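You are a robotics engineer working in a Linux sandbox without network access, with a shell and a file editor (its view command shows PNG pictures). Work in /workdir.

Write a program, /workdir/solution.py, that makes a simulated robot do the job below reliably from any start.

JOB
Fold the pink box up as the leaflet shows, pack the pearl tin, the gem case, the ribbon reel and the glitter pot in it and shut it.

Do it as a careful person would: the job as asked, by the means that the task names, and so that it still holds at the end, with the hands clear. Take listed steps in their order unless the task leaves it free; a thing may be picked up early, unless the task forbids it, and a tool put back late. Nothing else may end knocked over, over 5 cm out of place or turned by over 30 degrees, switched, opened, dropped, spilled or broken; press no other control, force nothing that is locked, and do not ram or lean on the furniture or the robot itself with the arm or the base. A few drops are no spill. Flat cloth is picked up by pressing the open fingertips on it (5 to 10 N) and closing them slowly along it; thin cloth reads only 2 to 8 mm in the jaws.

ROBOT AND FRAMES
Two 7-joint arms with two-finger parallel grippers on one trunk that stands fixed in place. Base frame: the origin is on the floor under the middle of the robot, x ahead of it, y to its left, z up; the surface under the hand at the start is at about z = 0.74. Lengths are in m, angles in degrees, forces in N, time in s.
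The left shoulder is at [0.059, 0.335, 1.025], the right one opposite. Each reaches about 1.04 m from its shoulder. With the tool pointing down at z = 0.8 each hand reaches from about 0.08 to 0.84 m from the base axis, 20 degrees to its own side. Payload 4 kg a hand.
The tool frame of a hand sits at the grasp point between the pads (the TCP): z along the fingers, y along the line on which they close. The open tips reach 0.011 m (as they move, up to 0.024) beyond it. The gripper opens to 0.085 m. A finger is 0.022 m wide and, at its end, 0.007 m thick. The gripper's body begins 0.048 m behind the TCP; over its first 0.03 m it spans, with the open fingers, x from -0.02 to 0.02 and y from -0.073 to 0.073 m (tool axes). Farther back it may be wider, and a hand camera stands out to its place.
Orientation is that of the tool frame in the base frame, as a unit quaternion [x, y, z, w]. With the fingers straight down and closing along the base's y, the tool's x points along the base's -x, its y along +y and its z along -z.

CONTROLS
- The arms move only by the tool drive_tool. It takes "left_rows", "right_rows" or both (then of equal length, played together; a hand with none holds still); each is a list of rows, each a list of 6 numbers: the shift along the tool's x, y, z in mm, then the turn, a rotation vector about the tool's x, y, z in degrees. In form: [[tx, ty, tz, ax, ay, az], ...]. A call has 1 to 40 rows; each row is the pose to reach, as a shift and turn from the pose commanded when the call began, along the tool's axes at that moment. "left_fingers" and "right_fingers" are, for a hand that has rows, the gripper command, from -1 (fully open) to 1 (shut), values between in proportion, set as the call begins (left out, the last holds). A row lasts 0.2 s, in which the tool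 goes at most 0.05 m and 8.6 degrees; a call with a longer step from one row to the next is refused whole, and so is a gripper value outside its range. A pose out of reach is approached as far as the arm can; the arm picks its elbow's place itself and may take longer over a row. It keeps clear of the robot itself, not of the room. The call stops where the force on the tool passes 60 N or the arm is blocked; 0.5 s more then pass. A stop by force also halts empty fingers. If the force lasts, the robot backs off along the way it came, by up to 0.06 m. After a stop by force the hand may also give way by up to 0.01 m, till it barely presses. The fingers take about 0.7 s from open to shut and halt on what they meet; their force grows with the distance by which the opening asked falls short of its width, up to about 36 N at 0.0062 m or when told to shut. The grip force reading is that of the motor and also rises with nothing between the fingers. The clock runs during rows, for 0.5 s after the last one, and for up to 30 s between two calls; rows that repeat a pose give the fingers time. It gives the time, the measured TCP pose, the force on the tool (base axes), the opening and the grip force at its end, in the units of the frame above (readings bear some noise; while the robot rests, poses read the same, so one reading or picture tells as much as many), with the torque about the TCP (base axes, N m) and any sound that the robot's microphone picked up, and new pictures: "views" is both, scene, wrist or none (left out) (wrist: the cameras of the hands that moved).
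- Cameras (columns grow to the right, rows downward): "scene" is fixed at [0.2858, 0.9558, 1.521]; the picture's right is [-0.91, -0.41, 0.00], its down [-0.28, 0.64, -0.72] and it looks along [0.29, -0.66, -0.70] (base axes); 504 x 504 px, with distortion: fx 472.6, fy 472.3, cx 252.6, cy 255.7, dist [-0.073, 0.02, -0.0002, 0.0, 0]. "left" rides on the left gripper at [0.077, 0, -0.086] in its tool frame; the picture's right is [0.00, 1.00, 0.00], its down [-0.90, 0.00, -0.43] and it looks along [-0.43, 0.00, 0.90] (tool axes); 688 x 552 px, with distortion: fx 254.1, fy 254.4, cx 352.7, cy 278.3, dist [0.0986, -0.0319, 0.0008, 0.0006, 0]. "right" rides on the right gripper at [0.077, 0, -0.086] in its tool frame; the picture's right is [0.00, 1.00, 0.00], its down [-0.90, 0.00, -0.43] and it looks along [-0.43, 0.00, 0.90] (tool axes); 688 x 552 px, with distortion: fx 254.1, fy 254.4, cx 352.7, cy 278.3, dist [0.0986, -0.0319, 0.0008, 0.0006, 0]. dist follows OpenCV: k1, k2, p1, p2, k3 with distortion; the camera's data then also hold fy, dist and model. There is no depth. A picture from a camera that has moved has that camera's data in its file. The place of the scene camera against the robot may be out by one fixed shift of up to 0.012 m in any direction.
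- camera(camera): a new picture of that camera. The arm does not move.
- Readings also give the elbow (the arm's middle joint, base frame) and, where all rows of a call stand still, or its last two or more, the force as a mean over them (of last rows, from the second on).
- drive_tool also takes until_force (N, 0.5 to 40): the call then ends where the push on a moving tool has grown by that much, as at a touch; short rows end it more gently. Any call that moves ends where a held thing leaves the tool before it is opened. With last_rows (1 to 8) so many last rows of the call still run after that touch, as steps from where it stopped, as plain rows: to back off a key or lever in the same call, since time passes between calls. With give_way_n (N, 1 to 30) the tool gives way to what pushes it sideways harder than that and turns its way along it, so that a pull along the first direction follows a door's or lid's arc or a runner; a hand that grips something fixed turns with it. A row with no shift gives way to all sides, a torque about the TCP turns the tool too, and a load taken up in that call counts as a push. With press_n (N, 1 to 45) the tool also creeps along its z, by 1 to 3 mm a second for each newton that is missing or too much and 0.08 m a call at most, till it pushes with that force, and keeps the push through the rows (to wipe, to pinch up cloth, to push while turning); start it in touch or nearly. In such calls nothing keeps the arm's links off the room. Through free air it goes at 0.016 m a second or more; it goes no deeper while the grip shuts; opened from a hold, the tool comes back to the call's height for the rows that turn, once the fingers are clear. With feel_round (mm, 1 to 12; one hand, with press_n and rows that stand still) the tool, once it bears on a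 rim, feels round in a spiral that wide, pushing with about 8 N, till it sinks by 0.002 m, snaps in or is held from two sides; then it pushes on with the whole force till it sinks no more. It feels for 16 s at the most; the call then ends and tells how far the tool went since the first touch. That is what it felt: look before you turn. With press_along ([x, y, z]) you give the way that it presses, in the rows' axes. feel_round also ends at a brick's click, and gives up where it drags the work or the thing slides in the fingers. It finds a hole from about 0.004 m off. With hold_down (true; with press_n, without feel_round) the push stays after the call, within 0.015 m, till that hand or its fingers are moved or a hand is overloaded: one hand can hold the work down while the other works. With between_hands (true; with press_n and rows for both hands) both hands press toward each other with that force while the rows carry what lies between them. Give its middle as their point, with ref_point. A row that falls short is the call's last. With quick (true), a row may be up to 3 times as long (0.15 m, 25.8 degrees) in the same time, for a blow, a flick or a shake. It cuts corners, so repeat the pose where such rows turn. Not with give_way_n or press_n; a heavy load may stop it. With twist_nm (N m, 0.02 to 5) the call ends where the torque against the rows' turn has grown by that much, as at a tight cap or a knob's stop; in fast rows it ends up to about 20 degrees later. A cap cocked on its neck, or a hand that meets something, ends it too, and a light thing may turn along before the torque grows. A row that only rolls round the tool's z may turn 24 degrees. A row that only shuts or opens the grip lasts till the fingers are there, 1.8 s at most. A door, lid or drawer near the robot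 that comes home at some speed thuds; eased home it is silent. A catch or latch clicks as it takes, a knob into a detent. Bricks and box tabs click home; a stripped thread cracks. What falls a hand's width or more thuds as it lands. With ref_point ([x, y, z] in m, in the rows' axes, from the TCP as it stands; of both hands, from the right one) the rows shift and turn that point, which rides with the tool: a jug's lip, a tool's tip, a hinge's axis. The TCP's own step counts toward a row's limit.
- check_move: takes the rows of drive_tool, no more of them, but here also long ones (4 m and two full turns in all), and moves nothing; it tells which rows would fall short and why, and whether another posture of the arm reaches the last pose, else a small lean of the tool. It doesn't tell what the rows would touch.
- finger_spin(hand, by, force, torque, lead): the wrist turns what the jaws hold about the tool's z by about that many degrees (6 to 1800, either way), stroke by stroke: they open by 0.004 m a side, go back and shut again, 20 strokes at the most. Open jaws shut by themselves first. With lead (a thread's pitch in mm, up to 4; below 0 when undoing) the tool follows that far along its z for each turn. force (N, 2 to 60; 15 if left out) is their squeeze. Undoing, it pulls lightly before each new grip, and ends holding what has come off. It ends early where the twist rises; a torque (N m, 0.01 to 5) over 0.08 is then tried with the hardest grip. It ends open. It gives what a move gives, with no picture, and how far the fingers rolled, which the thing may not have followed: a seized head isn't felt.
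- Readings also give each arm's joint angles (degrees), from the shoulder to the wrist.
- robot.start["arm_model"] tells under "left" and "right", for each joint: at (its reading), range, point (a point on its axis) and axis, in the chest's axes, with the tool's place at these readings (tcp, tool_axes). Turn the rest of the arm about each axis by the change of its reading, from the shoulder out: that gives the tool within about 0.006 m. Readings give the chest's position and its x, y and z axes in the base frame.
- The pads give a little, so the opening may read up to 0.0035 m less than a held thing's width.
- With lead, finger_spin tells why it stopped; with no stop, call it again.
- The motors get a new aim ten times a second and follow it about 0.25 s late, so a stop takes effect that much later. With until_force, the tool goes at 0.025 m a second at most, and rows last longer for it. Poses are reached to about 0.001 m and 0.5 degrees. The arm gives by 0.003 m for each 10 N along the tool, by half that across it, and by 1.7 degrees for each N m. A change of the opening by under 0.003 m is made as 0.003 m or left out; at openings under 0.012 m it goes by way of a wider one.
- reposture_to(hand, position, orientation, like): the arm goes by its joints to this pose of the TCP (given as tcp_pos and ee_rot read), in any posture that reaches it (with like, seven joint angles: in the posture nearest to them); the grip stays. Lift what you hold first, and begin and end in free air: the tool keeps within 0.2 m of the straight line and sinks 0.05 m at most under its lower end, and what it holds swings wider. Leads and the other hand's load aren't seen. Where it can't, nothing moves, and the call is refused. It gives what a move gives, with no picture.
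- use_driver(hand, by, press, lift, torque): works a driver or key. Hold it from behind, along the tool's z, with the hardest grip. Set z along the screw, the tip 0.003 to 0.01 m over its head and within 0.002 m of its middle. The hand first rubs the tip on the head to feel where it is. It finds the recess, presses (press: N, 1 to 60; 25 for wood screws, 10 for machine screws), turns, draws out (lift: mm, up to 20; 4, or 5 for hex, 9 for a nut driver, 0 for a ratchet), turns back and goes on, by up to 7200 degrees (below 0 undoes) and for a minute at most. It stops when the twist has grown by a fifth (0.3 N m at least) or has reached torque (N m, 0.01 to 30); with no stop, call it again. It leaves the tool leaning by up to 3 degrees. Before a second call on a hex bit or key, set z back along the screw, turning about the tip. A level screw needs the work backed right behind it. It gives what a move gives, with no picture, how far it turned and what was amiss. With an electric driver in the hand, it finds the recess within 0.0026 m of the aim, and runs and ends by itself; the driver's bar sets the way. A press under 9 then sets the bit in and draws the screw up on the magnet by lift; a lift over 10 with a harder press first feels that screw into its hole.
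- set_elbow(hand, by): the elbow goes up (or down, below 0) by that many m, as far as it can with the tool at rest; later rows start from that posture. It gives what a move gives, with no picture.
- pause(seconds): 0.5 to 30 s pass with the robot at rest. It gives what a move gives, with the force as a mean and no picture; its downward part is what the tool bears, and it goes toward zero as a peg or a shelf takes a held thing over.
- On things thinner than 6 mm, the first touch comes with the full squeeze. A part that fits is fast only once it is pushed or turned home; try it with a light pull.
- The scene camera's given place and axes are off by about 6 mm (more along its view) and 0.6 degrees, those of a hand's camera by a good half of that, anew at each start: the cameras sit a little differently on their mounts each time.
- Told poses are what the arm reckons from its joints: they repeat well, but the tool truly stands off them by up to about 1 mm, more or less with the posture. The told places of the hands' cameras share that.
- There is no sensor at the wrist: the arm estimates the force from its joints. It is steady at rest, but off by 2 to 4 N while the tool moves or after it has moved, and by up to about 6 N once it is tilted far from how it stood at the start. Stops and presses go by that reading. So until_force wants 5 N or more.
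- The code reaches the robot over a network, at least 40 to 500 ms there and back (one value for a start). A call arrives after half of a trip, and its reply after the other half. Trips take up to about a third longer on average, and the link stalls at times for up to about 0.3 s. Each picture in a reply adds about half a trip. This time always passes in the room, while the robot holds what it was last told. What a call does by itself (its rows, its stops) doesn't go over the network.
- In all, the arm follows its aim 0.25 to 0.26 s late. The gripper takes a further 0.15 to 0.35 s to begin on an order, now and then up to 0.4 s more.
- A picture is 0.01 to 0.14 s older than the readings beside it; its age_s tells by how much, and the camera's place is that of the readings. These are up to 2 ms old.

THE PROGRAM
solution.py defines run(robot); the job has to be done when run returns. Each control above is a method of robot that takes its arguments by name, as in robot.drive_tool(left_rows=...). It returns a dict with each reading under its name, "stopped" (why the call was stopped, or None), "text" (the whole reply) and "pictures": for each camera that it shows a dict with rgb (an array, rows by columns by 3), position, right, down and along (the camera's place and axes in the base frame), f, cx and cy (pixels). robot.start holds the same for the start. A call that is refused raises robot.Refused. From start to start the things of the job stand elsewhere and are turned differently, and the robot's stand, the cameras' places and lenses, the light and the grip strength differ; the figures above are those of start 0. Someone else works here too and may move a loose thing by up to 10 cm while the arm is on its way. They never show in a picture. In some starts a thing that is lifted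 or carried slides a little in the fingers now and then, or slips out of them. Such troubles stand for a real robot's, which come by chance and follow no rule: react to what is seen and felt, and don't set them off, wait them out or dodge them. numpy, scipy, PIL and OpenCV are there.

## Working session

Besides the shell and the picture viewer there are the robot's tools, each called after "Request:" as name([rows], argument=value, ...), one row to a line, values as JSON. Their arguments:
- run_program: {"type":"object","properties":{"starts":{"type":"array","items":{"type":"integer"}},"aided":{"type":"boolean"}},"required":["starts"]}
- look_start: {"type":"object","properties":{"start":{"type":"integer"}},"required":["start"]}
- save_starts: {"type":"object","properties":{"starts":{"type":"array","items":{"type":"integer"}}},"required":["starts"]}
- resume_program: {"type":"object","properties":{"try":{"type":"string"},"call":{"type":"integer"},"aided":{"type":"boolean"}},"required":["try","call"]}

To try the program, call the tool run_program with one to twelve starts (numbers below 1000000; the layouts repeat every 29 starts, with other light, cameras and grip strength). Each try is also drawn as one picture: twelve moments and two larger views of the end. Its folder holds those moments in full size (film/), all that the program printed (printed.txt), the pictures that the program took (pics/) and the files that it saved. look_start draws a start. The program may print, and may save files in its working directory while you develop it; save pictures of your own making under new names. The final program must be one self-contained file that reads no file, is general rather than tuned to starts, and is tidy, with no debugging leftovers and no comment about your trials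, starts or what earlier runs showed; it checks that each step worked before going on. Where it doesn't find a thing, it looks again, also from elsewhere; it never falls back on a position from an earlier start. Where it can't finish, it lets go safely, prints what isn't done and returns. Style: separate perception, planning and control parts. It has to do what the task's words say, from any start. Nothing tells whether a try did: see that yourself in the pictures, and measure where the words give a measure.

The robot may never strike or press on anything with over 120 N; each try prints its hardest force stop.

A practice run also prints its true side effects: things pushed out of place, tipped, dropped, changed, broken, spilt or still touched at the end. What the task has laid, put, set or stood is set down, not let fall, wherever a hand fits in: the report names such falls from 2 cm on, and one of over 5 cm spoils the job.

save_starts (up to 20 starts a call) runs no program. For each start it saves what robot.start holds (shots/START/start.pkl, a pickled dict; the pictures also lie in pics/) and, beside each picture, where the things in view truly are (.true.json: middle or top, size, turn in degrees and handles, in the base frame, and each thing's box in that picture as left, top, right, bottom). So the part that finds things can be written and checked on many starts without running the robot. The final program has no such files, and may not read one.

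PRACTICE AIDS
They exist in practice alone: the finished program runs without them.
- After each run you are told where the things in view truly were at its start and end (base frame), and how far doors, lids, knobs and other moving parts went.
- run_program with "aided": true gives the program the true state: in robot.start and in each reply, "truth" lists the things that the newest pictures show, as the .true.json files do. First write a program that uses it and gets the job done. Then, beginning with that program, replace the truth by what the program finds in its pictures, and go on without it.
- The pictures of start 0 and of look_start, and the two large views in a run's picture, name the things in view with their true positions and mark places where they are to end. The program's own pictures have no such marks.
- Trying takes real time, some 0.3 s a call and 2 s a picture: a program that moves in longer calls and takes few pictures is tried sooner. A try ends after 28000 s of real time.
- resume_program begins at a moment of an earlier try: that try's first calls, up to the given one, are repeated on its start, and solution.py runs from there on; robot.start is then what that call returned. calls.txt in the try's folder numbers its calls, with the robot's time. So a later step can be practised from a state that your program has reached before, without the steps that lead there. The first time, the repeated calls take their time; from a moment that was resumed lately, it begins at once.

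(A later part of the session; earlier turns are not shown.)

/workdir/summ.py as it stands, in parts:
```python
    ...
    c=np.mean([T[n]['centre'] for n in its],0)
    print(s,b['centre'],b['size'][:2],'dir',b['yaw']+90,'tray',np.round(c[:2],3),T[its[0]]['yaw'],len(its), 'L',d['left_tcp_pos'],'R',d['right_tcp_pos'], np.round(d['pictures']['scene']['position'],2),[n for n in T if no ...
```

View /workdir/tmp/sc.png

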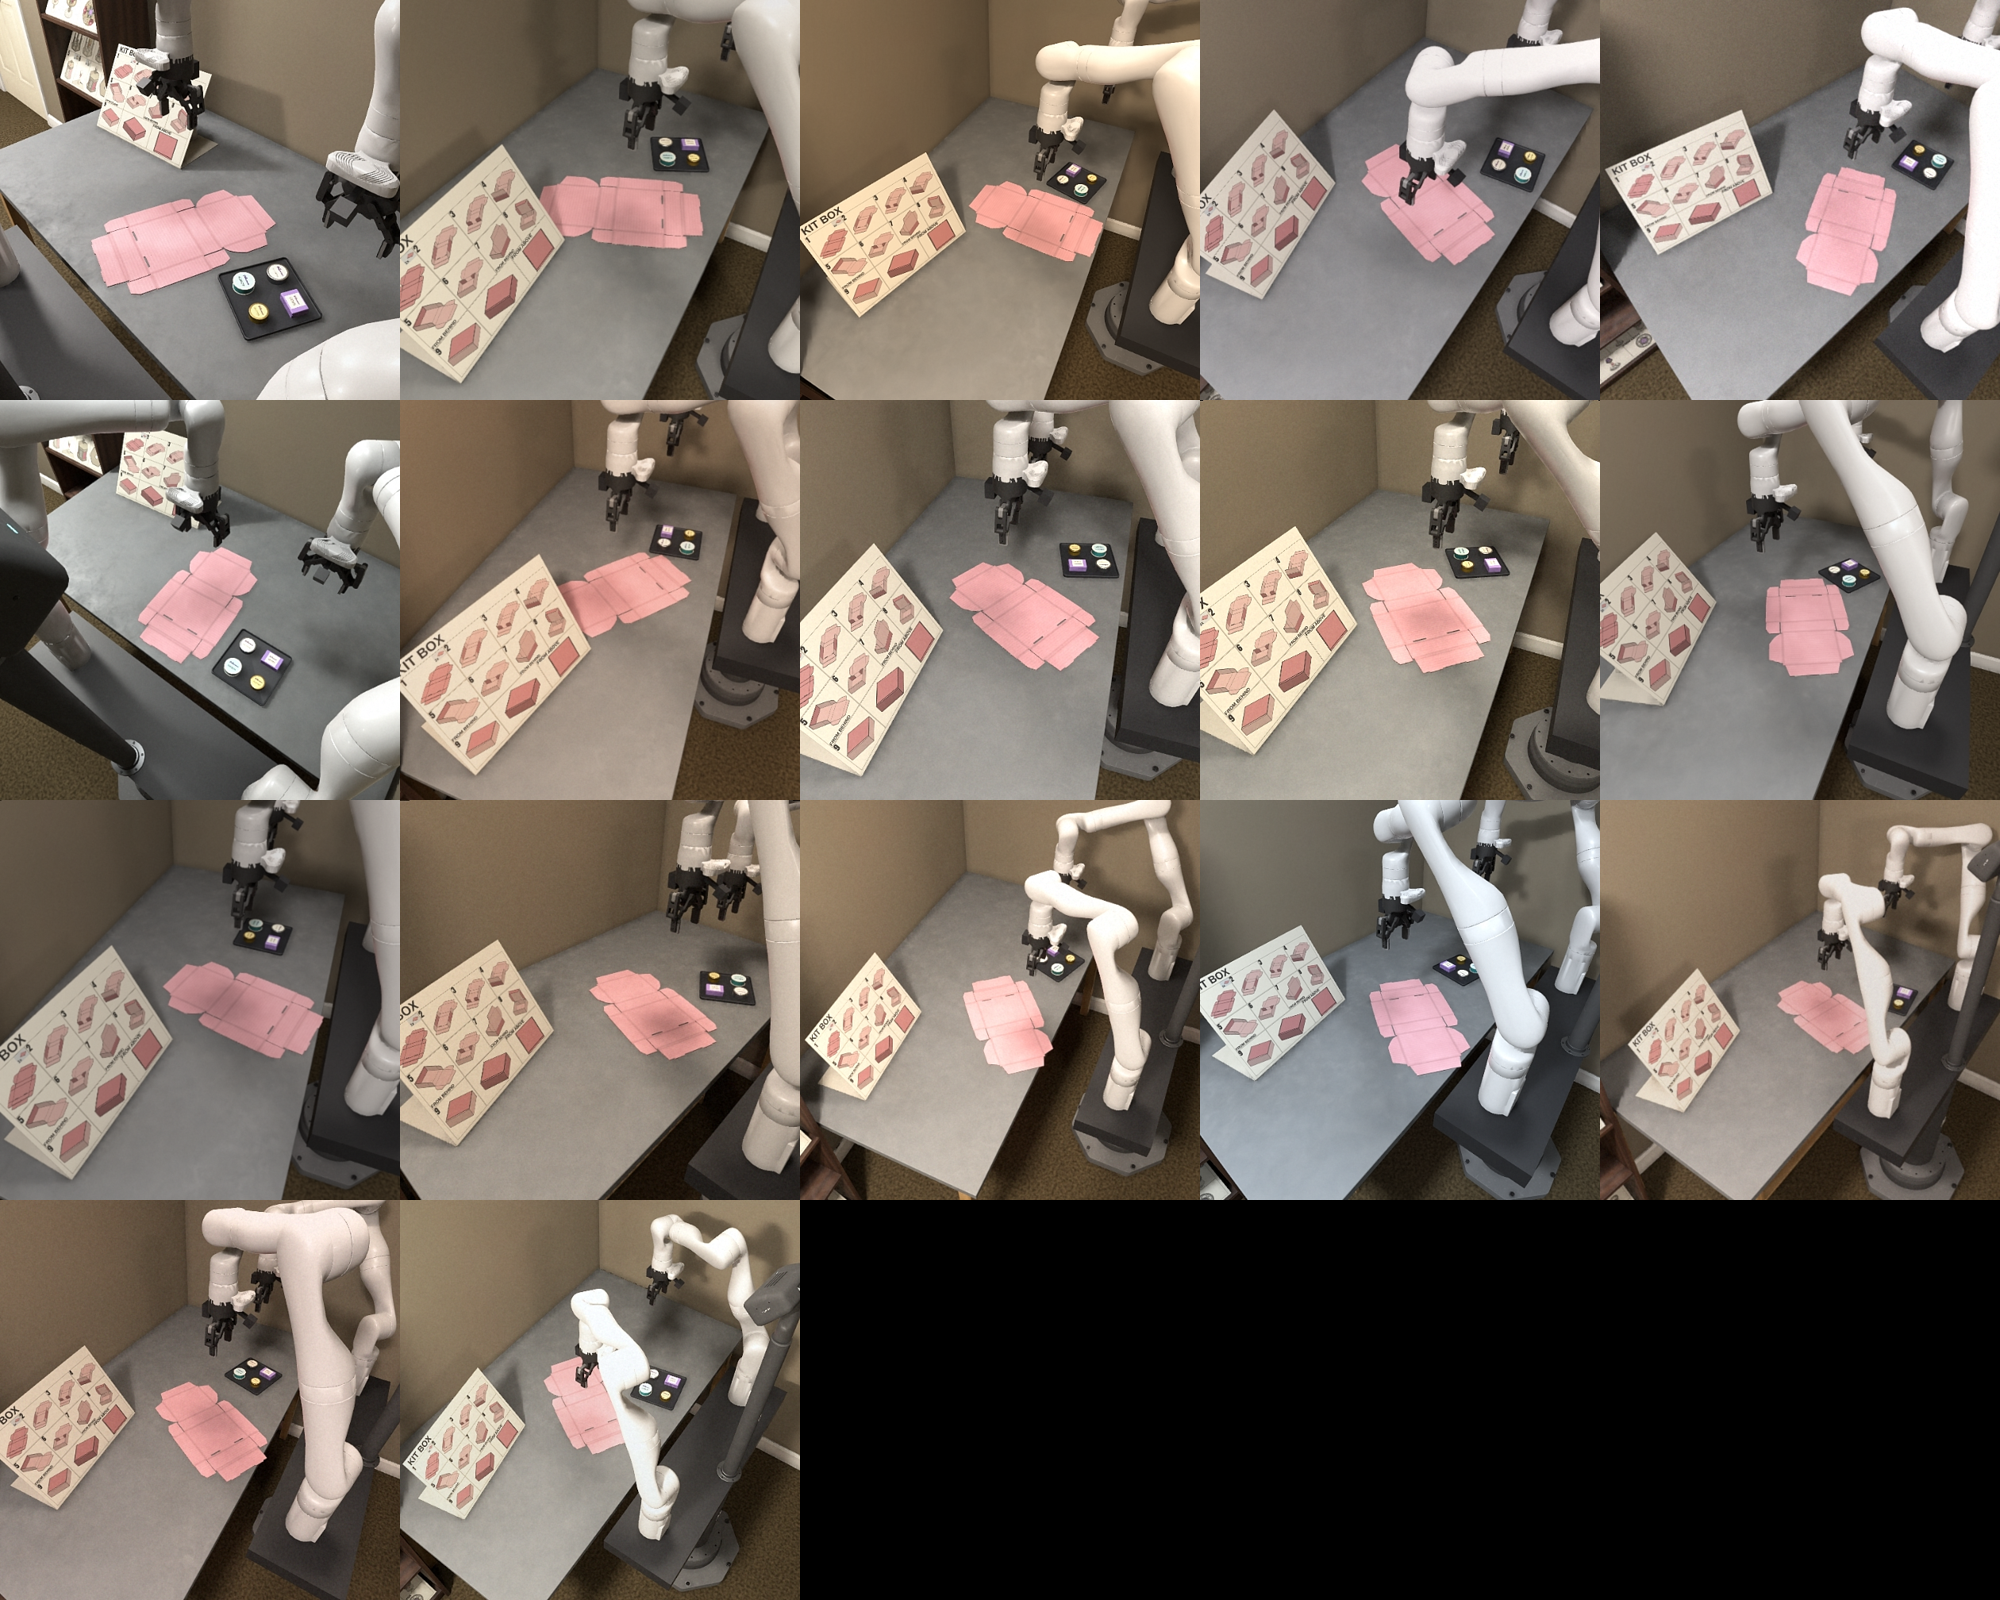

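```bash
cd /workdir; cat > cam.py <<'E'
import numpy as np, cv2, json, pickle
from PIL import Image
def load(path):
    p=json.load(open(path.replace('.png','.json')))
    p={k:(np.array(v) if isinstance(v,list) else v) for k,v in p.items()}
    p['rgb']=np.array(Image.open(path).convert('RGB'))
    return p
def K(p): return np.array([[p['f'],0,p['cx']],[0,p.get('fy',p['f']),p['cy']],[0,0,1.]])
def Rm(p): return np.array([p['right'],p['down'],p['along']],float)
def proj(p,X):
    X=np.asarray(X,float); sh=X.shape[:-1]
    c=(X.reshape(-1,3)-p['position'])@Rm(p).T
    x=c[:,0]/c[:,2]; y=c[:,1]/c[:,2]
    k1,k2,p1,p2,k3=p['dist']; r=x*x+y*y; g=1+k1*r+k2*r*r+k3*r**3
    xd=x*g+2*p1*x*y+p2*(r+2*x*x); yd=y*g+p1*(r+2*y*y)+2*p2*x*y
    u=np.stack([p['f']*xd+p['cx'],p['fy']*yd+p['cy']],-1)
    u[(c[:,2]<=0)|(r>3.2)]=-1000
    return u.reshape(sh+(2,))
def ray(p,uv):
    uv=np.asarray(uv,float).reshape(-1,1,2)
    n=cv2.undistortPoints(uv,K(p),np.asarray(p['dist'],float)).reshape(-1,2)
    return np.c_[n,np.ones(len(n))]@Rm(p)
def onz(p,uv,z):
    d=ray(p,uv); t=(z-p['position'][2])/d[:,2]
    return p['position']+d*t[:,None]
def plane(p,o,ex,ey,xr,yr,res):
    xs=np.arange(xr[0],xr[1],res); ys=np.arange(yr[0],yr[1],res)
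    X=np.asarray(o)+xs[None,:,None]*np.asarray(ex)+ys[:,None,None]*np.asarray(ey)
    u=proj(p,X).astype(np.float32)
    return cv2.remap(p['rgb'],u[...,0],u[...,1],cv2.INTER_CUBIC)
E
python3 -c "
from cam import *
p=load('shots/0/pics/000_scene.png')
print(onz(p,[(78,462),(181,281),(0,425),(448,131),(345,503),(235,85),(0,265)],.74))
p=load('shots/7/pics/000_scene.png')
print(onz(p,[(70,205),(170,245),(205,215)],.74))
p=load('shots/1/pics/000_scene.png')
print(onz(p,[(78,418),(217,287),(17,377)],.74))
"
python3 -c "
from PIL import Image
a=Image.open('/workdir/shots/1/pics/000_scene.png').crop((0,170,230,430)).resize((920,1040),Image.LANCZOS); a.save('/workdir/tmp/a.png')"
```

```text
[[ 0.67741143  0.78845274  0.74      ]
 [ 0.72589653  0.3606004   0.74      ]
 [ 0.84588475  0.79489839  0.74      ]
 [ 0.25771358 -0.58961698  0.74      ]
 [ 0.25453792  0.66971064  0.74      ]
 [ 1.0542569  -0.61196774  0.74      ]
 [ 1.14643209  0.49214886  0.74      ]]
[[0.53123181 0.78706632 0.74      ]
 [0.51788807 0.38340694 0.74      ]
 [0.68183945 0.36622643 0.74      ]]
[[0.73872471 0.72145819 0.74      ]
 [0.70831268 0.28277094 0.74      ]
 [0.91986632 0.71910443 0.74      ]]
```

View /workdir/tmp/a.png

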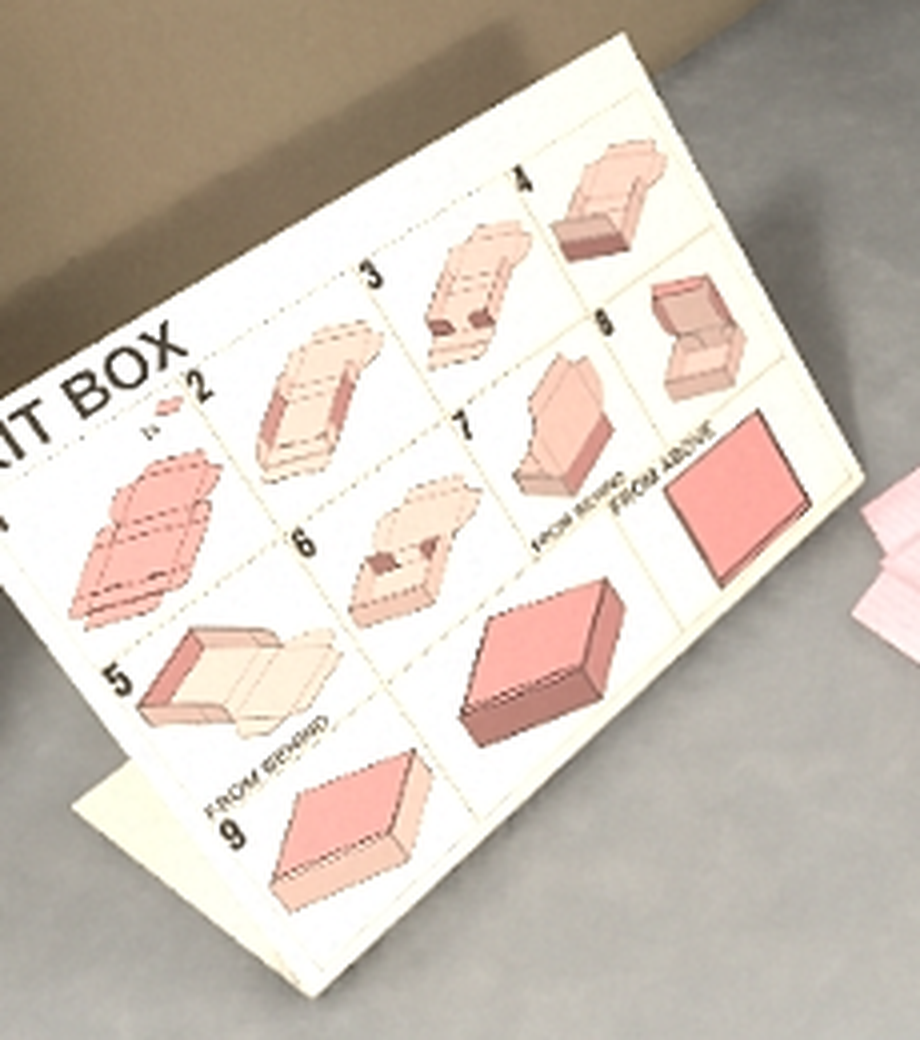

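```bash
cd /workdir; cat > lib.py <<'E'
import numpy as np
from scipy.spatial.transform import Rotation as Rot, Slerp
np.set_printoptions(precision=4,suppress=True,linewidth=160)
def unit(v):
    v=np.asarray(v,float); return v/np.linalg.norm(v)
def frame(z,x):
    z=unit(z); x=np.asarray(x,float); x=unit(x-z*(x@z))
    return np.column_stack([x,np.cross(z,x),z])
def rot(axis,deg): return Rot.from_rotvec(unit(axis)*np.radians(deg)).as_matrix()
class Bot:
    def __init__(s,robot):
        s.r=robot; s.last=robot.start; s.cmd={}
        s.truth={}
        for h in('left','right'): s.sync(h)
        s.note(robot.start)
    def note(s,r):
        m=dict(s.last); m.update(r); s.last=m
        t=r.get('truth')
        if t:
            s.rawtruth=t
    def pose(s,h):
        return np.array(s.last[h+'_tcp_pos'],float),Rot.from_quat(s.last[h+'_ee_rot']).as_matrix()
    def sync(s,h): s.cmd[h]=s.pose(h)
    def interp(s,a,b,n):
        rv=Rot.from_matrix(b[1]@a[1].T).as_rotvec()
        return [(a[0]+(b[0]-a[0])*t,Rot.from_rotvec(rv*t).as_matrix()@a[1]) for t in np.arange(1,n+1)/n]
    def nsteps(s,a,b,step,turn):
        ang=np.degrees(Rot.from_matrix(b[1]@a[1].T).magnitude())
        return max(1,int(np.ceil(max(np.linalg.norm(b[0]-a[0])/step,ang/turn)-1e-9)))
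    def rows(s,h,poses):
        p0,R0=s.cmd[h]
        return [[float(v) for v in np.r_[R0.T@(p-p0)*1000,Rot.from_matrix(R0.T@R).as_rotvec(degrees=True)]] for p,R in poses]
    def go(s,left=None,right=None,step=.04,turn=8,lf=None,rf=None,views=None,show=False,**kw):
        paths={h:(v if isinstance(v,list) else [v]) for h,v in(('left',left),('right',right)) if v is not None}
        n=max(len(v) for v in paths.values())
        for v in paths.values(): v+= [v[-1]]*(n-len(v))
        out={h:[] for h in paths}; cur={h:s.cmd[h] for h in paths}
        for i in range(n):
            k=max(s.nsteps(cur[h],paths[h][i],step,turn) for h in paths)
            for h in paths:
                out[h]+=s.interp(cur[h],paths[h][i],k); cur[h]=paths[h][i]
        N=len(next(iter(out.values()))); i=0
        while i<N:
            j=min(N,i+40)
            for h in out:
                for q in range(i,j):
                    if np.degrees(Rot.from_matrix(s.cmd[h][1].T@out[h][q][1]).magnitude())>170: j=q;break
            a=dict(kw)
            for h in out: a[h+'_rows']=s.rows(h,out[h][i:j])
            if i==0:
                if lf is not None: a['left_fingers']=lf
                if rf is not None: a['right_fingers']=rf
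            if views and j==N: a['views']=views
            r=s.r.drive_tool(**a); s.note(r)
            for h in out: s.cmd[h]=out[h][j-1]
            if show: print(r['text'])
            if r['stopped'] or 'press_n' in kw:
                if r['stopped']: print('STOPPED',r['stopped'])
                for h in out: s.sync(h)
                if r['stopped']: break
            i=j
        for h in out:
            p,R=s.pose(h); e=p-s.cmd[h][0]
            print(f"t={s.last['time']:.1f} {h} p={p} err={e*1000} aerr={np.degrees(Rot.from_matrix(R.T@s.cmd[h][1]).magnitude()):.1f} F={s.last[h+'_ft_force']} w={s.last[h+'_grip_width']} q={s.last[h+'_joint angles']}")
        return r
    def cam(s,c):
        r=s.r.camera(camera=c); s.note(r); return r['pictures'][c]
CAM_P=np.array([.077,0,-.086]); 
def cam_pose(pos,along,down):
    """tool pose such that the hand camera stands at pos and looks along"""
    C=frame(along,down)  # x=down, y=?, z=along
    T=frame([-.43,0,.903],[-.903,0,-.43])
    R=C@T.T
    return np.asarray(pos)-R@CAM_P,R
DOWN=frame([0,0,-1],[-1,0,0])
E
cat > solution.py <<'E'
import sys; sys.path.insert(0,'/workdir')
from lib import *
def run(robot):
    b=Bot(robot)
    print(robot.start.keys()); print(str(robot.start.get('truth'))[:600])
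    b.go(left=(np.array([.60,.167,1.0]),DOWN),show=True); b.cam('left')
    b.go(left=(np.array([.45,.15,.86]),DOWN)); b.cam('left')
    b.go(left=(np.array([.62,.19,.86]),DOWN)); b.cam('left')
    b.go(left=(np.array([.76,.21,.88]),DOWN)); b.cam('left')
    b.go(left=(np.array([.5,.3,1.05]),DOWN))
    al=unit([1,.1,-.55]); 
    b.go(left=cam_pose([.50,.56,1.0],al,[0,0,1])); b.cam('left')
    b.go(left=cam_pose([.57,.66,.98],al,[0,0,1])); b.cam('left')
    b.go(left=cam_pose([.59,.47,.98],al,[0,0,1])); b.cam('left')
    b.cam('scene')
E
```

```text
(no output)
```

Request:
run_program(starts=[0], aided=true)

```text
start 0: the program ran to its end; ended at 19 s after 16 calls; force stops 0; side effects: none; picture: runs/003_start0/film.png
truly, at the start (base frame, m): pink box middle [0.52, 0.167, 0.741], turned -77.0 degrees; pearl tin middle [0.489, -0.076, 0.754], turned -8.0 degrees; pink box inside top [0.522, 0.167, 0.743], turned -77.0 degrees; gem case middle [0.572, -0.088, 0.754], turned -8.0 degrees; ribbon reel middle [0.476, -0.159, 0.754], turned -8.0 degrees; glitter pot middle [0.559, -0.172, 0.754], turned -8.0 degrees; supplies tray middle [0.524, -0.124, 0.745], turned -8.0 degrees; pink box front wall middle [0.427, 0.146, 0.741], turned to -0.0 degrees (shut 90.0, open 0.0); pink box left side middle [0.496, 0.275, 0.741], turned to 0.0 degrees (shut 90.0, open 0.0); pink box back wall middle [0.614, 0.188, 0.741], turned to -0.0 degrees (shut 90.0, open 0.0); pink box wall top middle [0.4, 0.139, 0.741], turned to -0.0 degrees (shut 90.0, open 0.0); pink box right side middle [0.545, 0.059, 0.741], turned to 0.0 degrees (shut 90.0, open 0.0); pink box left front ear middle [0.401, 0.253, 0.741], turned to -0.0 degrees (shut 90.0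, open 0.0); pink box left back ear middle [0.589, 0.296, 0.741], turned to 0.0 degrees (shut 90.0, open 0.0); pink box inner wall middle [0.374, 0.133, 0.741], turned to 0.0 degrees (shut 90.0, open 0.0); pink box right front ear middle [0.45, 0.037, 0.741], turned to -0.0 degrees (shut 90.0, open 0.0)
truly, at the end (base frame, m): pink box middle [0.52, 0.167, 0.741], turned -77.0 degrees; pearl tin middle [0.489, -0.076, 0.754], turned -8.0 degrees; pink box inside top [0.522, 0.167, 0.743], turned -77.0 degrees; gem case middle [0.572, -0.088, 0.754], turned -8.0 degrees; ribbon reel middle [0.476, -0.159, 0.754], turned -8.0 degrees; glitter pot middle [0.559, -0.172, 0.754], turned -8.0 degrees; box leaflet middle [0.782, 0.595, 0.873], turned -84.0 degrees; supplies tray middle [0.524, -0.124, 0.745], turned -8.0 degrees; pink box left lid wing middle [0.682, 0.307, 0.741], turned to 0.0 degrees (shut 90.0, open 0.0); pink box left back ear middle [0.589, 0.296, 0.741], turned to 0.0 degrees (shut 90.0, open 0.0); pink box lid flap middle [0.786, 0.228, 0.741], turned to 0.0 degrees (shut 90.0, open 0.0); pink box lid middle [0.702, 0.209, 0.741], turned to 0.0 degrees (shut 90.0, open 0.0); pink box right front ear middle [0.45, 0.037, 0.741], turned to -0.0 degrees (shut 90.0, open 0.0); pink box left side middle [0.496, 0.275, 0.741], turned to 0.0 degrees (shut 90.0, open 0.0); pink box right side middle [0.545, 0.059, 0.741], turned to 0.0 degrees (shut 90.0, open 0.0); pink box back wall middle [0.614, 0.188, 0.741], turned to -0.0 degrees (shut 90.0, open 0.0)
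truly, parts that move: pink box front wall turns from 90 (shut) to 0 (open) degrees: -0 at the start, -0 to -0 on the way, -0 at the end; pink box left side turns from 90 (shut) to 0 (open) degrees: 0 at the start, 0 to 0 on the way, 0 at the end; pink box back wall turns from 90 (shut) to 0 (open) degrees: -0 at the start, -0 to -0 on the way, -0 at the end; pink box wall top turns from 90 (shut) to 0 (open) degrees: -0 at the start, -0 to -0 on the way, -0 at the end; pink box right side turns from 90 (shut) to 0 (open) degrees: 0 at the start, 0 to 0 on the way, 0 at the end; pink box left front ear turns from 90 (shut) to 0 (open) degrees: -0 at the start, -0 to -0 on the way, -0 at the end; pink box left back ear turns from 90 (shut) to 0 (open) degrees: 0 at the start, 0 to 0 on the way, 0 at the end; pink box inner wall turns from 90 (shut) to 0 (open) degrees: 0 at the start, 0 to 0 on the way, 0 at the end
: [0.52, 0.167, 0.741], 'size': [0.173, 0.143, 0.003], 'yaw': -77.0, 'tilt': 0, 'foot_top_z': [0.74, 0.743]}, {'name': 'pearl tin', 'centre': [0.489, -0.076, 0.754], 'size': [0.05, 0.05, 0.02], 'yaw': -8.0, 'tilt': 0, 'foot_top_z': [0.744, 0.764]}, {'name': 'pink box inside', 'top': [0.522, 0.167, 0.743], 'size': [0.146, 0.106], 'yaw': -77.0}, {'name': 'gem case', 'centre': [0.572, -0.088, 0.754], 'size': [0.056, 0.04, 0.02], 'yaw': -8.0, 'tilt': 0, 'foot_top_z': [0.744, 0.764]}, {'name': 'ribbon reel', 'centre': [0.476, -0.159, 0.754], 'size': [0.05, 0.05, 0.02],
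time: 1.3
left_tcp_pos: [0.6005, 0.1665, 0.9999]
left_ee_rot: [0.0, 1.0, 0.0, -0.002]
left_ft_force: [1.1, 0.9, 0.4]
left_ft_torque: [-0.47, 0.12, -0.08]
left_grip_width: 0.0851
left_grasp_force: 0.0
left_joint angles: [-0.7, 42.4, -38.7, 60.8, 25.0, 84.4, 147.4]
left_elbow: [0.3409, 0.34, 1.3381]
right_tcp_pos: [0.503, -0.2052, 0.9945]
right_ee_rot: [0.0, 1.0, 0.001, 0.001]
right_ft_force: [0.6, -0.2, -0.8]
right_ft_torque: [0.05, 0.13, 0.0]
right_grip_width: 0.0851
right_grasp_force: 0.1
right_joint angles: [-15.1, 31.1, -49.4, 85.9, 24.0, 74.0, 143.1]
right_elbow: [0.2641, -0.3928, 1.3878]
left joints allow a turn about the tool's z of: [40.0, -360.0]
chest position: [0.0, -0.0001, 1.0247]
chest axes: [[1.0, 0.0, 0.0], [0.0, 1.0, 0.0], [0.0, 0.0, 1.0]]
t=1.3 left p=[0.6005 0.1665 0.9999] err=[ 0.5 -0.5 -0.1] aerr=0.2 F=[1.1, 0.9, 0.4] w=0.0851 q=[-0.7, 42.4, -38.7, 60.8, 25.0, 84.4, 147.4]
t=3.4 left p=[0.4497 0.1505 0.8598] err=[-0.3  0.5 -0.2] aerr=0.3 F=[-0.5, 0.8, 0.9] w=0.0851 q=[-0.8, 35.3, -37.9, 104.6, 28.0, 49.6, 129.3]
t=5.4 left p=[0.6202 0.1899 0.8597] err=[ 0.2 -0.1 -0.3] aerr=0.3 F=[-0.3, 0.0, 0.8] w=0.0851 q=[-3.6, 51.2, -36.2, 71.5, 29.9, 66.7, 146.1]
t=7.6 left p=[0.7598 0.2099 0.8801] err=[-0.2 -0.1  0.1] aerr=0.0 F=[-0.3, 1.9, 1.0] w=0.0851 q=[6.4, 72.3, -32.9, 14.4, 31.3, 95.5, 165.8]
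t=11.3 left p=[0.5006 0.3003 1.0501] err=[0.6 0.3 0.1] aerr=0.0 F=[-1.6, -0.6, -1.0] w=0.0851 q=[-25.3, 24.3, -44.4, 82.1, 17.0, 80.4, 160.7]
t=14.5 left p=[0.6124 0.5708 0.9759] err=[ 0.1816 -0.4218  0.5191] aerr=0.3 F=[-0.4, 0.4, -0.3] w=0.0851 q=[-69.4, 39.6, -62.3, 98.9, 49.8, 30.6, 162.2]
t=16.3 left p=[0.6825 0.6705 0.9556] err=[ 0.2816 -0.7218  0.2191] aerr=0.4 F=[-2.4, 0.5, -0.4] w=0.0851 q=[-65.7, 55.8, -64.9, 75.9, 52.8, 42.6, 174.7]
t=18.4 left p=[0.7017 0.4811 0.9562] err=[-0.5184 -0.1218  0.8191] aerr=0.3 F=[-0.2, 0.7, 0.2] w=0.0851 q=[-46.8, 42.6, -52.7, 91.4, 59.3, 32.8, 143.6]
```

```bash
cd /workdir; ls runs/003_start0 runs/003_start0/*/; cat runs/003_start0/calls.txt | cut -c1-200; head -3 runs/003_start0/printed.txt | cut -c1-1500
```

```text
runs/003_start0:
calls.txt
film
film.png
pics
printed.txt
solution.py

runs/003_start0/film/:
00_0s.png
01_0s.png
02_5s.png
03_5s.png
04_11s.png
05_11s.png
06_16s.png
07_16s.png
08_19s.png
09_19s.png
10_19s.png
11_19s.png

runs/003_start0/pics/:
000_left.json
000_left.png
000_right.json
000_right.png
000_scene.json
000_scene.png
002_left.json
002_left.png
004_left.json
004_left.png
007_left.json
007_left.png
009_left.json
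009_left.png
013_left.json
013_left.png
016_left.json
016_left.png
018_left.json
018_left.png
019_scene.json
019_scene.png
1 1.3 s drive_tool
2 1.4 s camera
3 3.4 s drive_tool
4 3.6 s camera
5 5.4 s drive_tool
6 5.6 s camera
7 7.6 s drive_tool
8 7.8 s camera
9 11.3 s drive_tool
10 14.5 s drive_tool
11 14.7 s camera
12 16.3 s drive_tool
13 16.6 s camera
14 18.4 s drive_tool
15 18.6 s camera
16 18.9 s camera
dict_keys(['stopped', 'text', 'time', 'left_tcp_pos', 'left_ee_rot', 'left_ft_force', 'left_ft_torque', 'left_grip_width', 'left_grasp_force', 'left_joint angles', 'left_elbow', 'right_tcp_pos', 'right_ee_rot', 'right_ft_force', 'right_ft_torque', 'right_grip_width', 'right_grasp_force', 'right_joint angles', 'right_elbow', 'chest position', 'chest axes', 'truth', 'pictures', 'arm_model'])
[{'name': 'pink box', 'centre': [0.52, 0.167, 0.741], 'size': [0.173, 0.143, 0.003], 'yaw': -77.0, 'tilt': 0, 'foot_top_z': [0.74, 0.743]}, {'name': 'pearl tin', 'centre': [0.489, -0.076, 0.754], 'size': [0.05, 0.05, 0.02], 'yaw': -8.0, 'tilt': 0, 'foot_top_z': [0.744, 0.764]}, {'name': 'pink box inside', 'top': [0.522, 0.167, 0.743], 'size': [0.146, 0.106], 'yaw': -77.0}, {'name': 'gem case', 'centre': [0.572, -0.088, 0.754], 'size': [0.056, 0.04, 0.02], 'yaw': -8.0, 'tilt': 0, 'foot_top_z': [0.744, 0.764]}, {'name': 'ribbon reel', 'centre': [0.476, -0.159, 0.754], 'size': [0.05, 0.05, 0.02],
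time: 1.3
```

View /workdir/runs/003_start0/film.png

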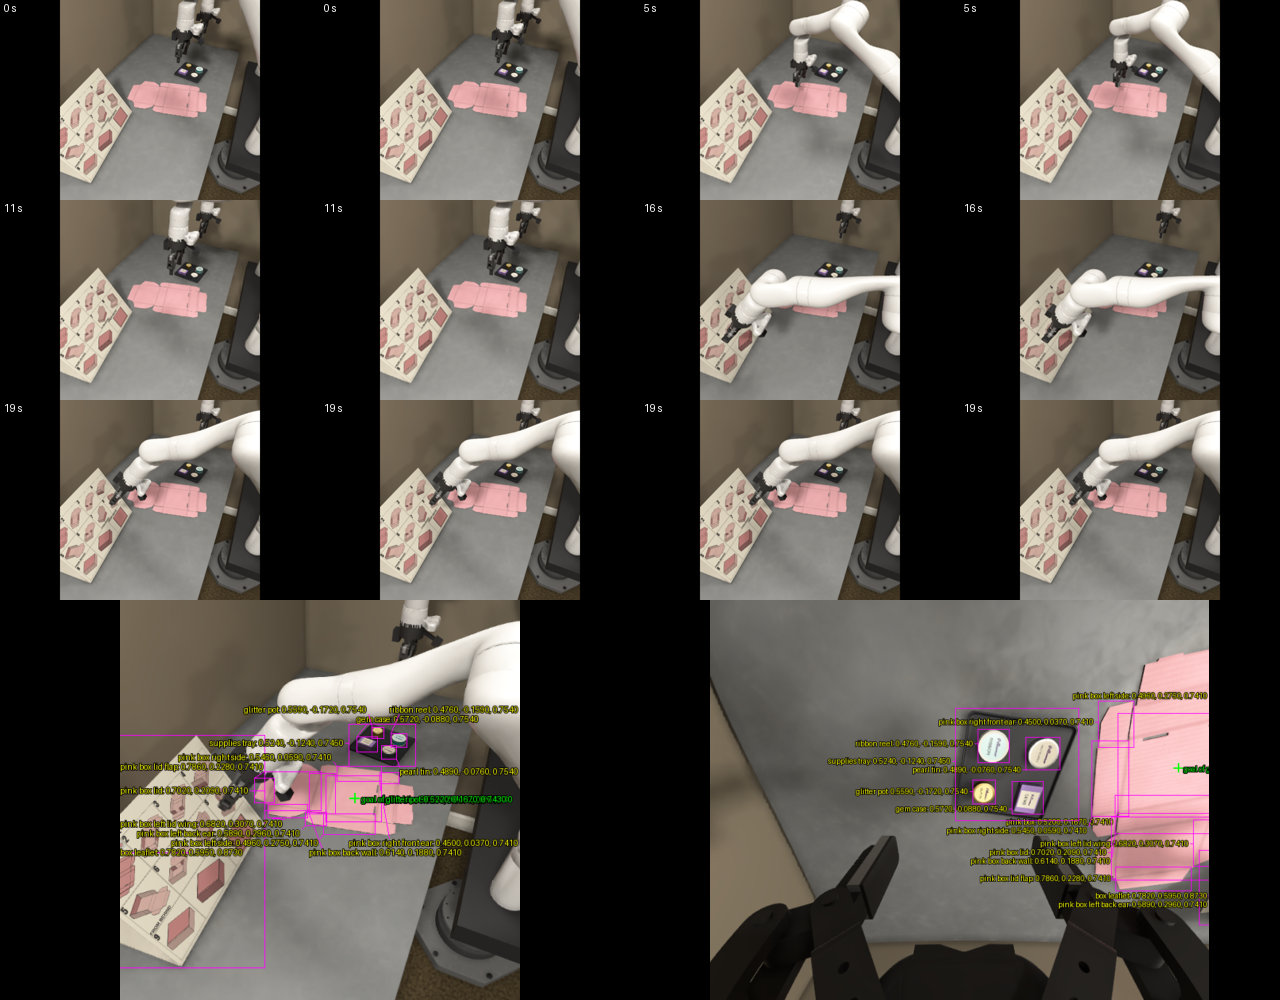

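```bash
cd /workdir; python3 -c "
from cam import *
from PIL import Image
R='runs/003_start0/pics/'
W=Image.new('RGB',(688*2*1,552*2))
for i,n in enumerate(['002','004','007','009']): W.paste(Image.open(R+n+'_left.png'),((i%2)*688,(i//2)*552))
W.save('tmp/a.png')
W=Image.new('RGB',(1500,1900))
for i,n in enumerate(['016','018']): W.paste(Image.open(R+n+'_left.png').rotate(180).crop((40,130,688,552)).resize((1458,950),Image.LANCZOS),(0,i*950))
W.save('tmp/b.png')
"
```

```text
(no output)
```

View /workdir/tmp/a.png

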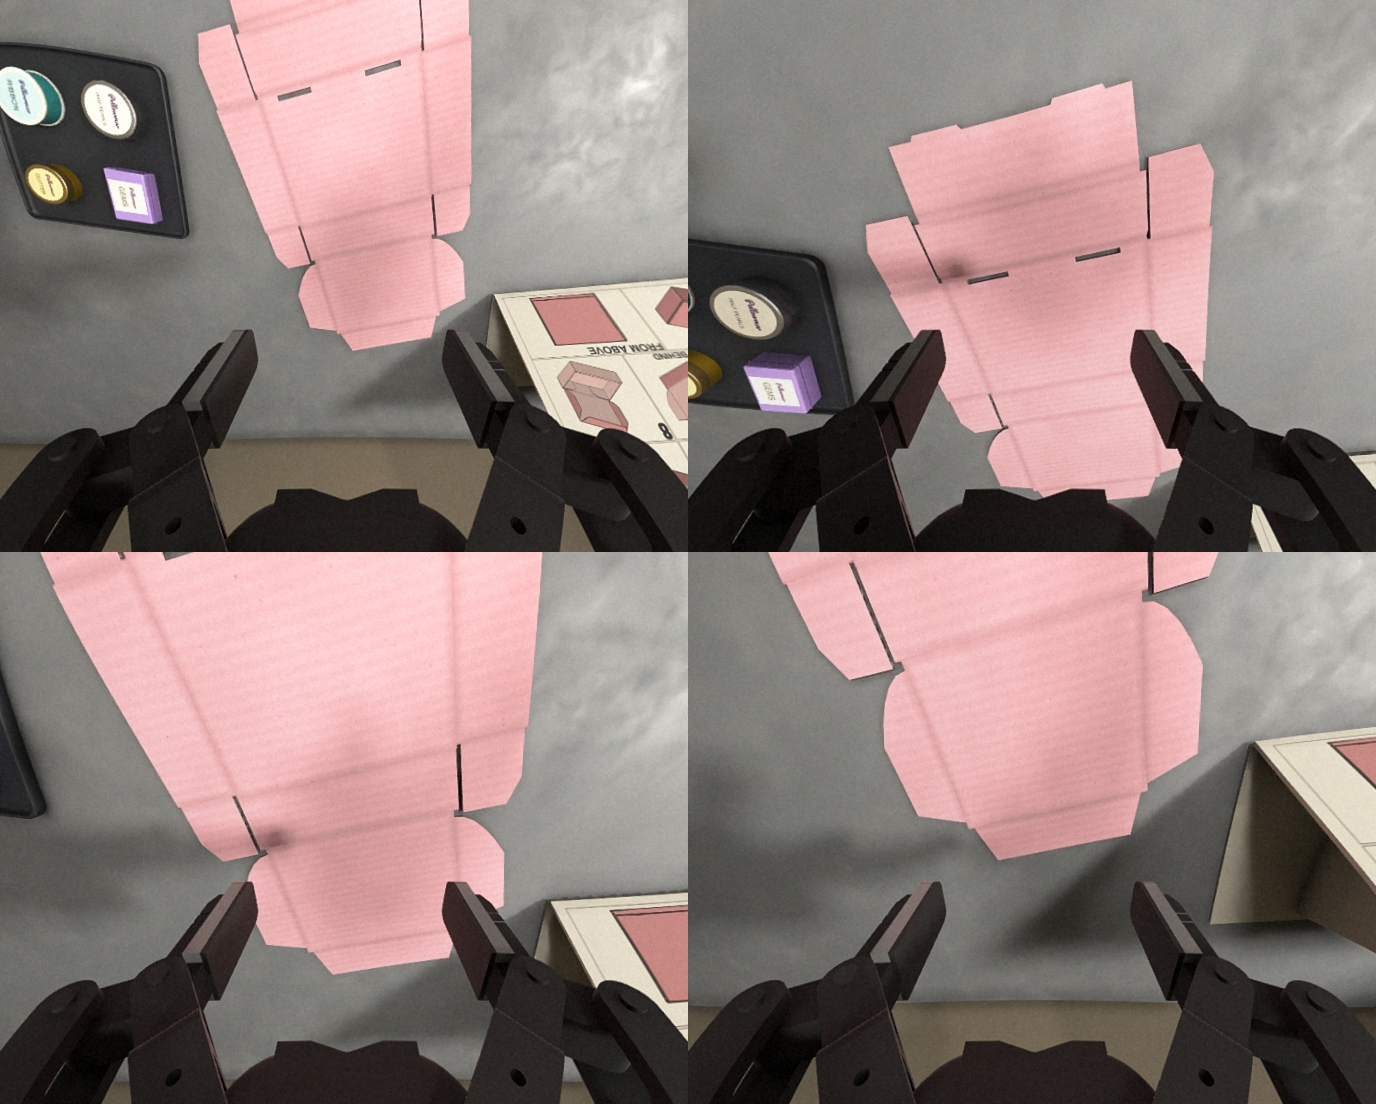

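View /workdir/tmp/b.png

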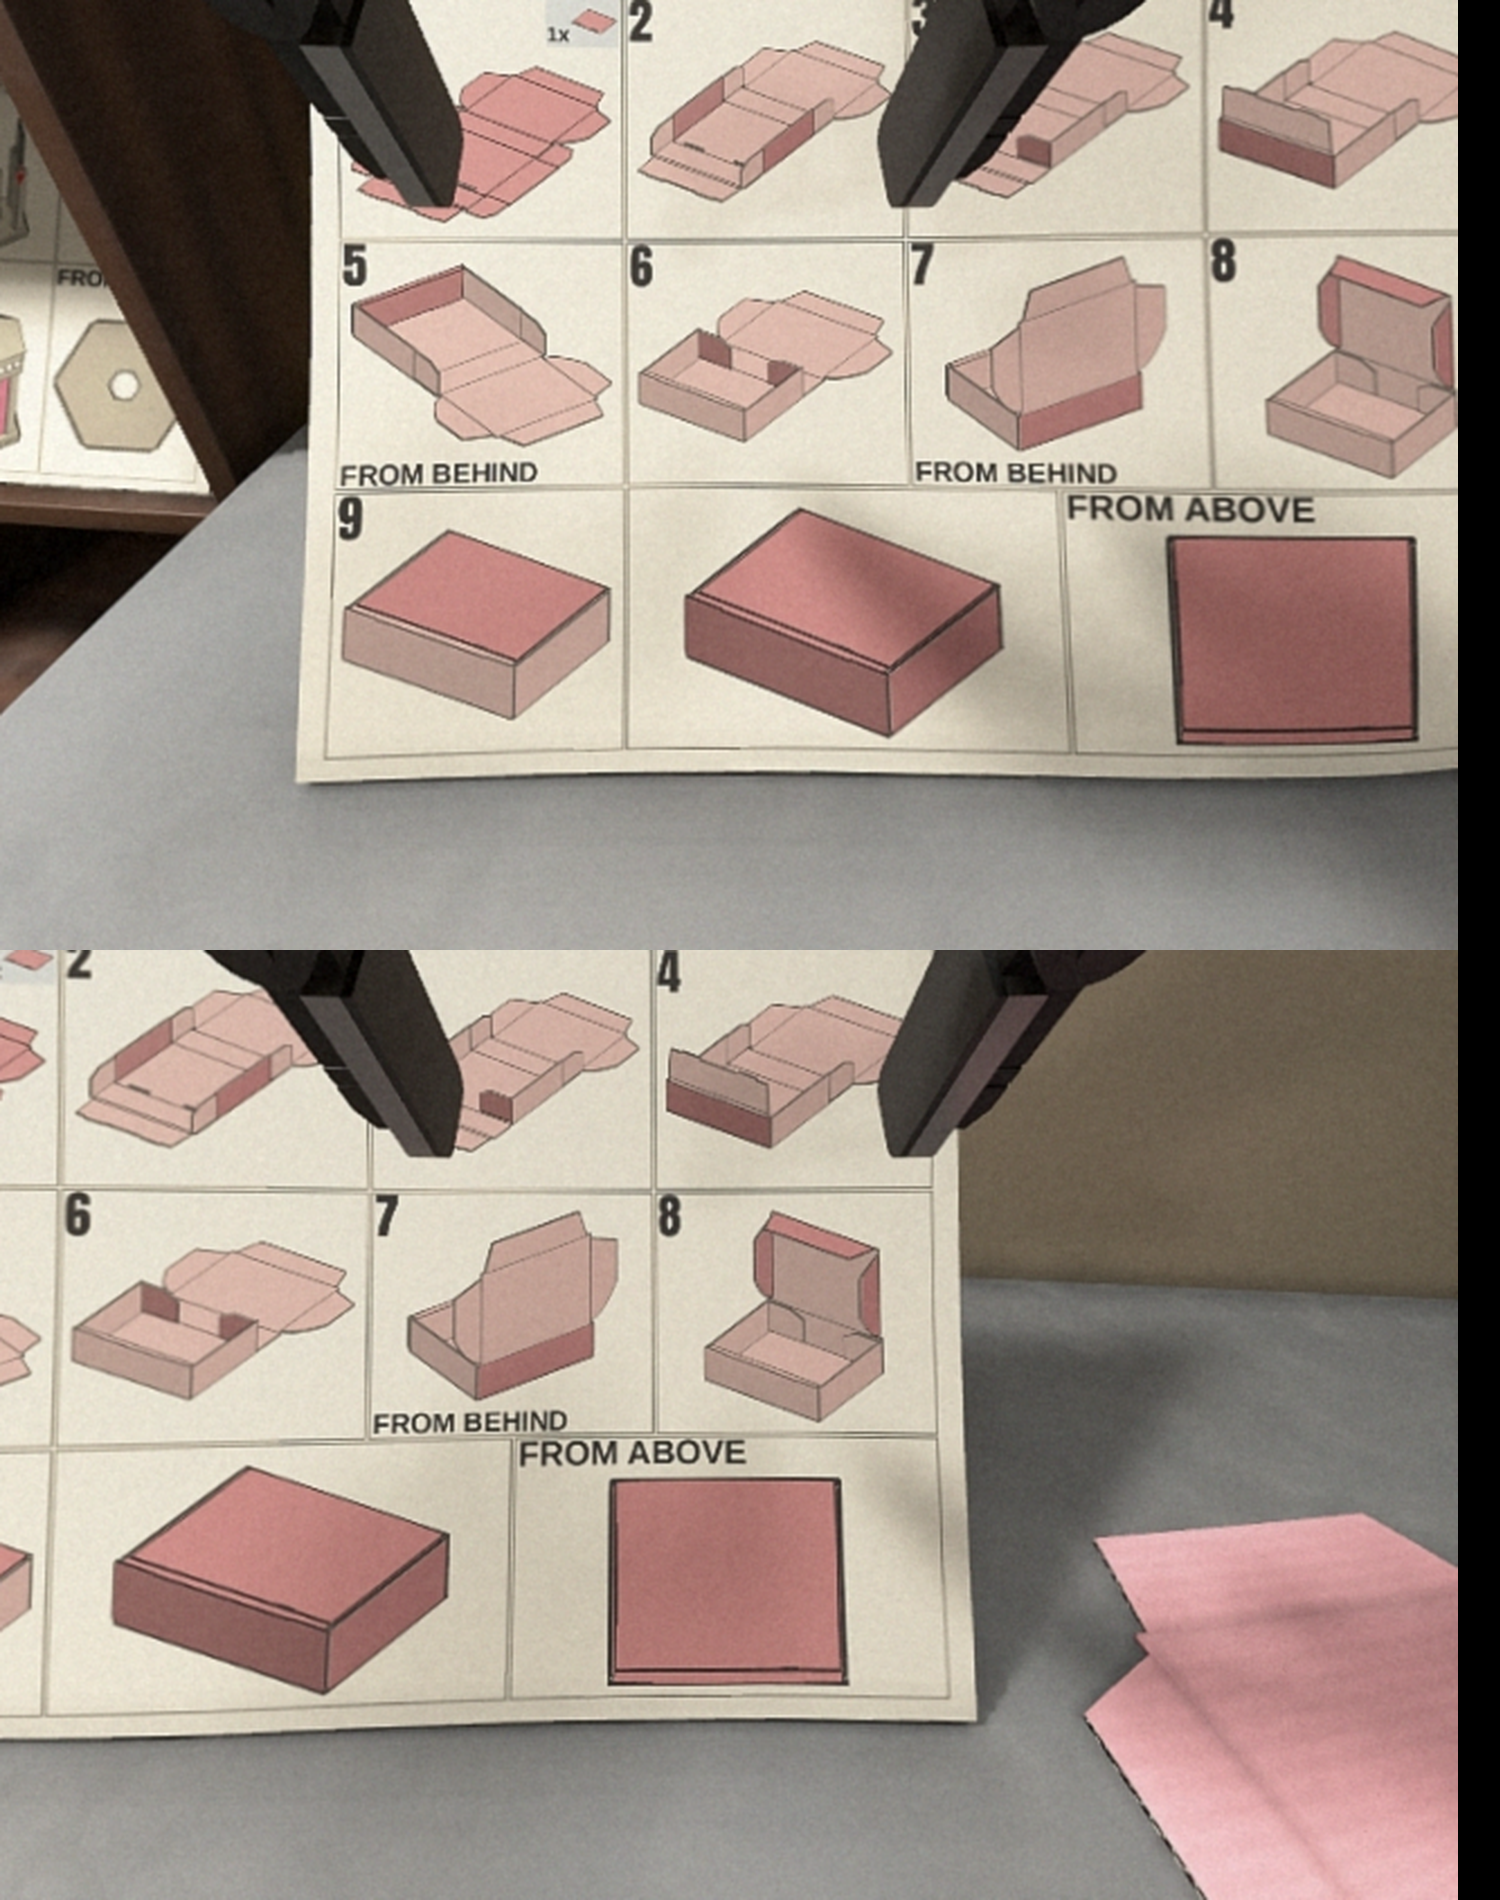

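```bash
cd /workdir; python3 -c "
from cam import *
R='runs/003_start0/pics/'
a=np.radians(13.0); ex=np.array([np.cos(a),np.sin(a),0]); ey=np.array([-np.sin(a),np.cos(a),0])
o=np.array([.5203,.167,.743])
out=[]
for n,xr in (('004',(-.2,0.02)),('007',(0,.16)),('009',(.1,.31))):
    p=load(R+n+'_left.png')
    im=plane(p,o,ex,-ey,xr,(-.15,.15),.00025).copy()
    for x in np.arange(-.2,.32,.02):
        u=int(round((x-xr[0])/.00025))
        cv2.line(im,(u,0),(u,12),(0,0,255),1); cv2.putText(im,'%d'%round(x*1000),(u-12,25),0,.4,(0,0,255))
        for y in np.arange(-.14,.15,.02): cv2.circle(im,(u,int(round((y+.15)/.00025))),1,(0,0,255),-1)
    for y in np.arange(-.14,.15,.02): cv2.putText(im,'%d'%round(-y*1000),(0,int((y+.15)/.00025)+4),0,.4,(0,0,255))
    out.append(im)
Image.fromarray(np.hstack([out[0],out[2]])).save('tmp/a.png')
Image.fromarray(out[1]).save('tmp/b.png')
"
python3 - <<'E'
import json,numpy as np,glob
# hinge geometry in the box frame
acc={}
for s in range(29):
    T={}
    for c in ('scene','left','right'):
        for t in json.load(open(f'/workdir/shots/{s}/pics/000_{c}.true.json'))['things']: T[t['name']]=t
    b=T['pink box']; a=np.radians(b['yaw']+90); R=np.array([[np.cos(a),np.sin(a),0],[-np.sin(a),np.cos(a),0],[0,0,1]])
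    for n,t in T.items():
        if 'pivot' in t:
            acc.setdefault(n,[]).append(np.r_[R@(np.array(t['pivot'])-b['centre']),R@(np.array(t['centre'])-b['centre']),R@t['axis'],t['now'],t['shut_open']])
np.set_printoptions(precision=1,suppress=True,linewidth=200)
for n,v in acc.items():
    m=np.mean(v,0); print(n,len(v),m[:3]*1000,m[3:6]*1000,m[6:], np.max(np.abs(np.array(v)[:,9])))
E
```

```text
pink box front wall 26 [-71.6   0.1   0. ] [-95.7   0.1   0. ] [ 0.  1.  0.  0. 90.  0.] 0.0
pink box left side 29 [-0.  86.6  0. ] [  0.1 110.7   0. ] [ 1. -0.  0.  0. 90.  0.] 0.0
pink box back wall 28 [71.6  0.1 -0.1] [95.8 -0.   0. ] [-0. -1.  0.  0. 90.  0.] 0.0
pink box wall top 18 [-119.6    0.2   -0.1] [-123.     0.2   -0.1] [ 0.  1.  0.  0. 90.  0.] 0.0
pink box right side 28 [  0.  -86.4   0. ] [   0.  -110.7    0. ] [-1.  0.  0.  0. 90.  0.] 0.0
pink box left front ear 18 [-68.3 111.3   0. ] [-97.4 110.5   0. ] [ 0.  1.  0.  0. 90.  0.] 0.0
pink box left back ear 24 [ 68.2 111.4   0. ] [ 95.2 110.6   0. ] [ 0. -1.  0.  0. 90.  0.] 0.0
pink box inner wall 14 [-126.2    0.3   -0.1] [-150.1    0.3   -0.1] [ 0.  1.  0.  0. 90.  0.] 0.0
pink box right front ear 16 [ -68.1 -111.1    0. ] [ -97.3 -110.3    0. ] [ 0.  1.  0.  0. 90.  0.] 0.0
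pink box lid 17 [119.5   0.2   0. ] [186.1   0.4   0. ] [ 0. -1.  0.  0. 90.  0.] 0.0
pink box left lid wing 13 [186.1  82.5   0. ] [188.9 100.5   0. ] [ 1.  0.  0.  0. 90.  0.] 0.0
pink box right back ear 24 [  68.3 -111.2   -0.1] [  95.3 -110.5   -0.1] [-0. -1.  0.  0. 90.  0.] 0.0
pink box right lid wing 11 [186.5 -81.5   0. ] [189.6 -99.5   0. ] [-1. -0.  0.  0. 90.  0.] 0.0
pink box lid flap 3 [252.7   1.8   0. ] [272.2   1.6   0. ] [ 0. -1.  0.  0. 90.  0.] 0.0
```

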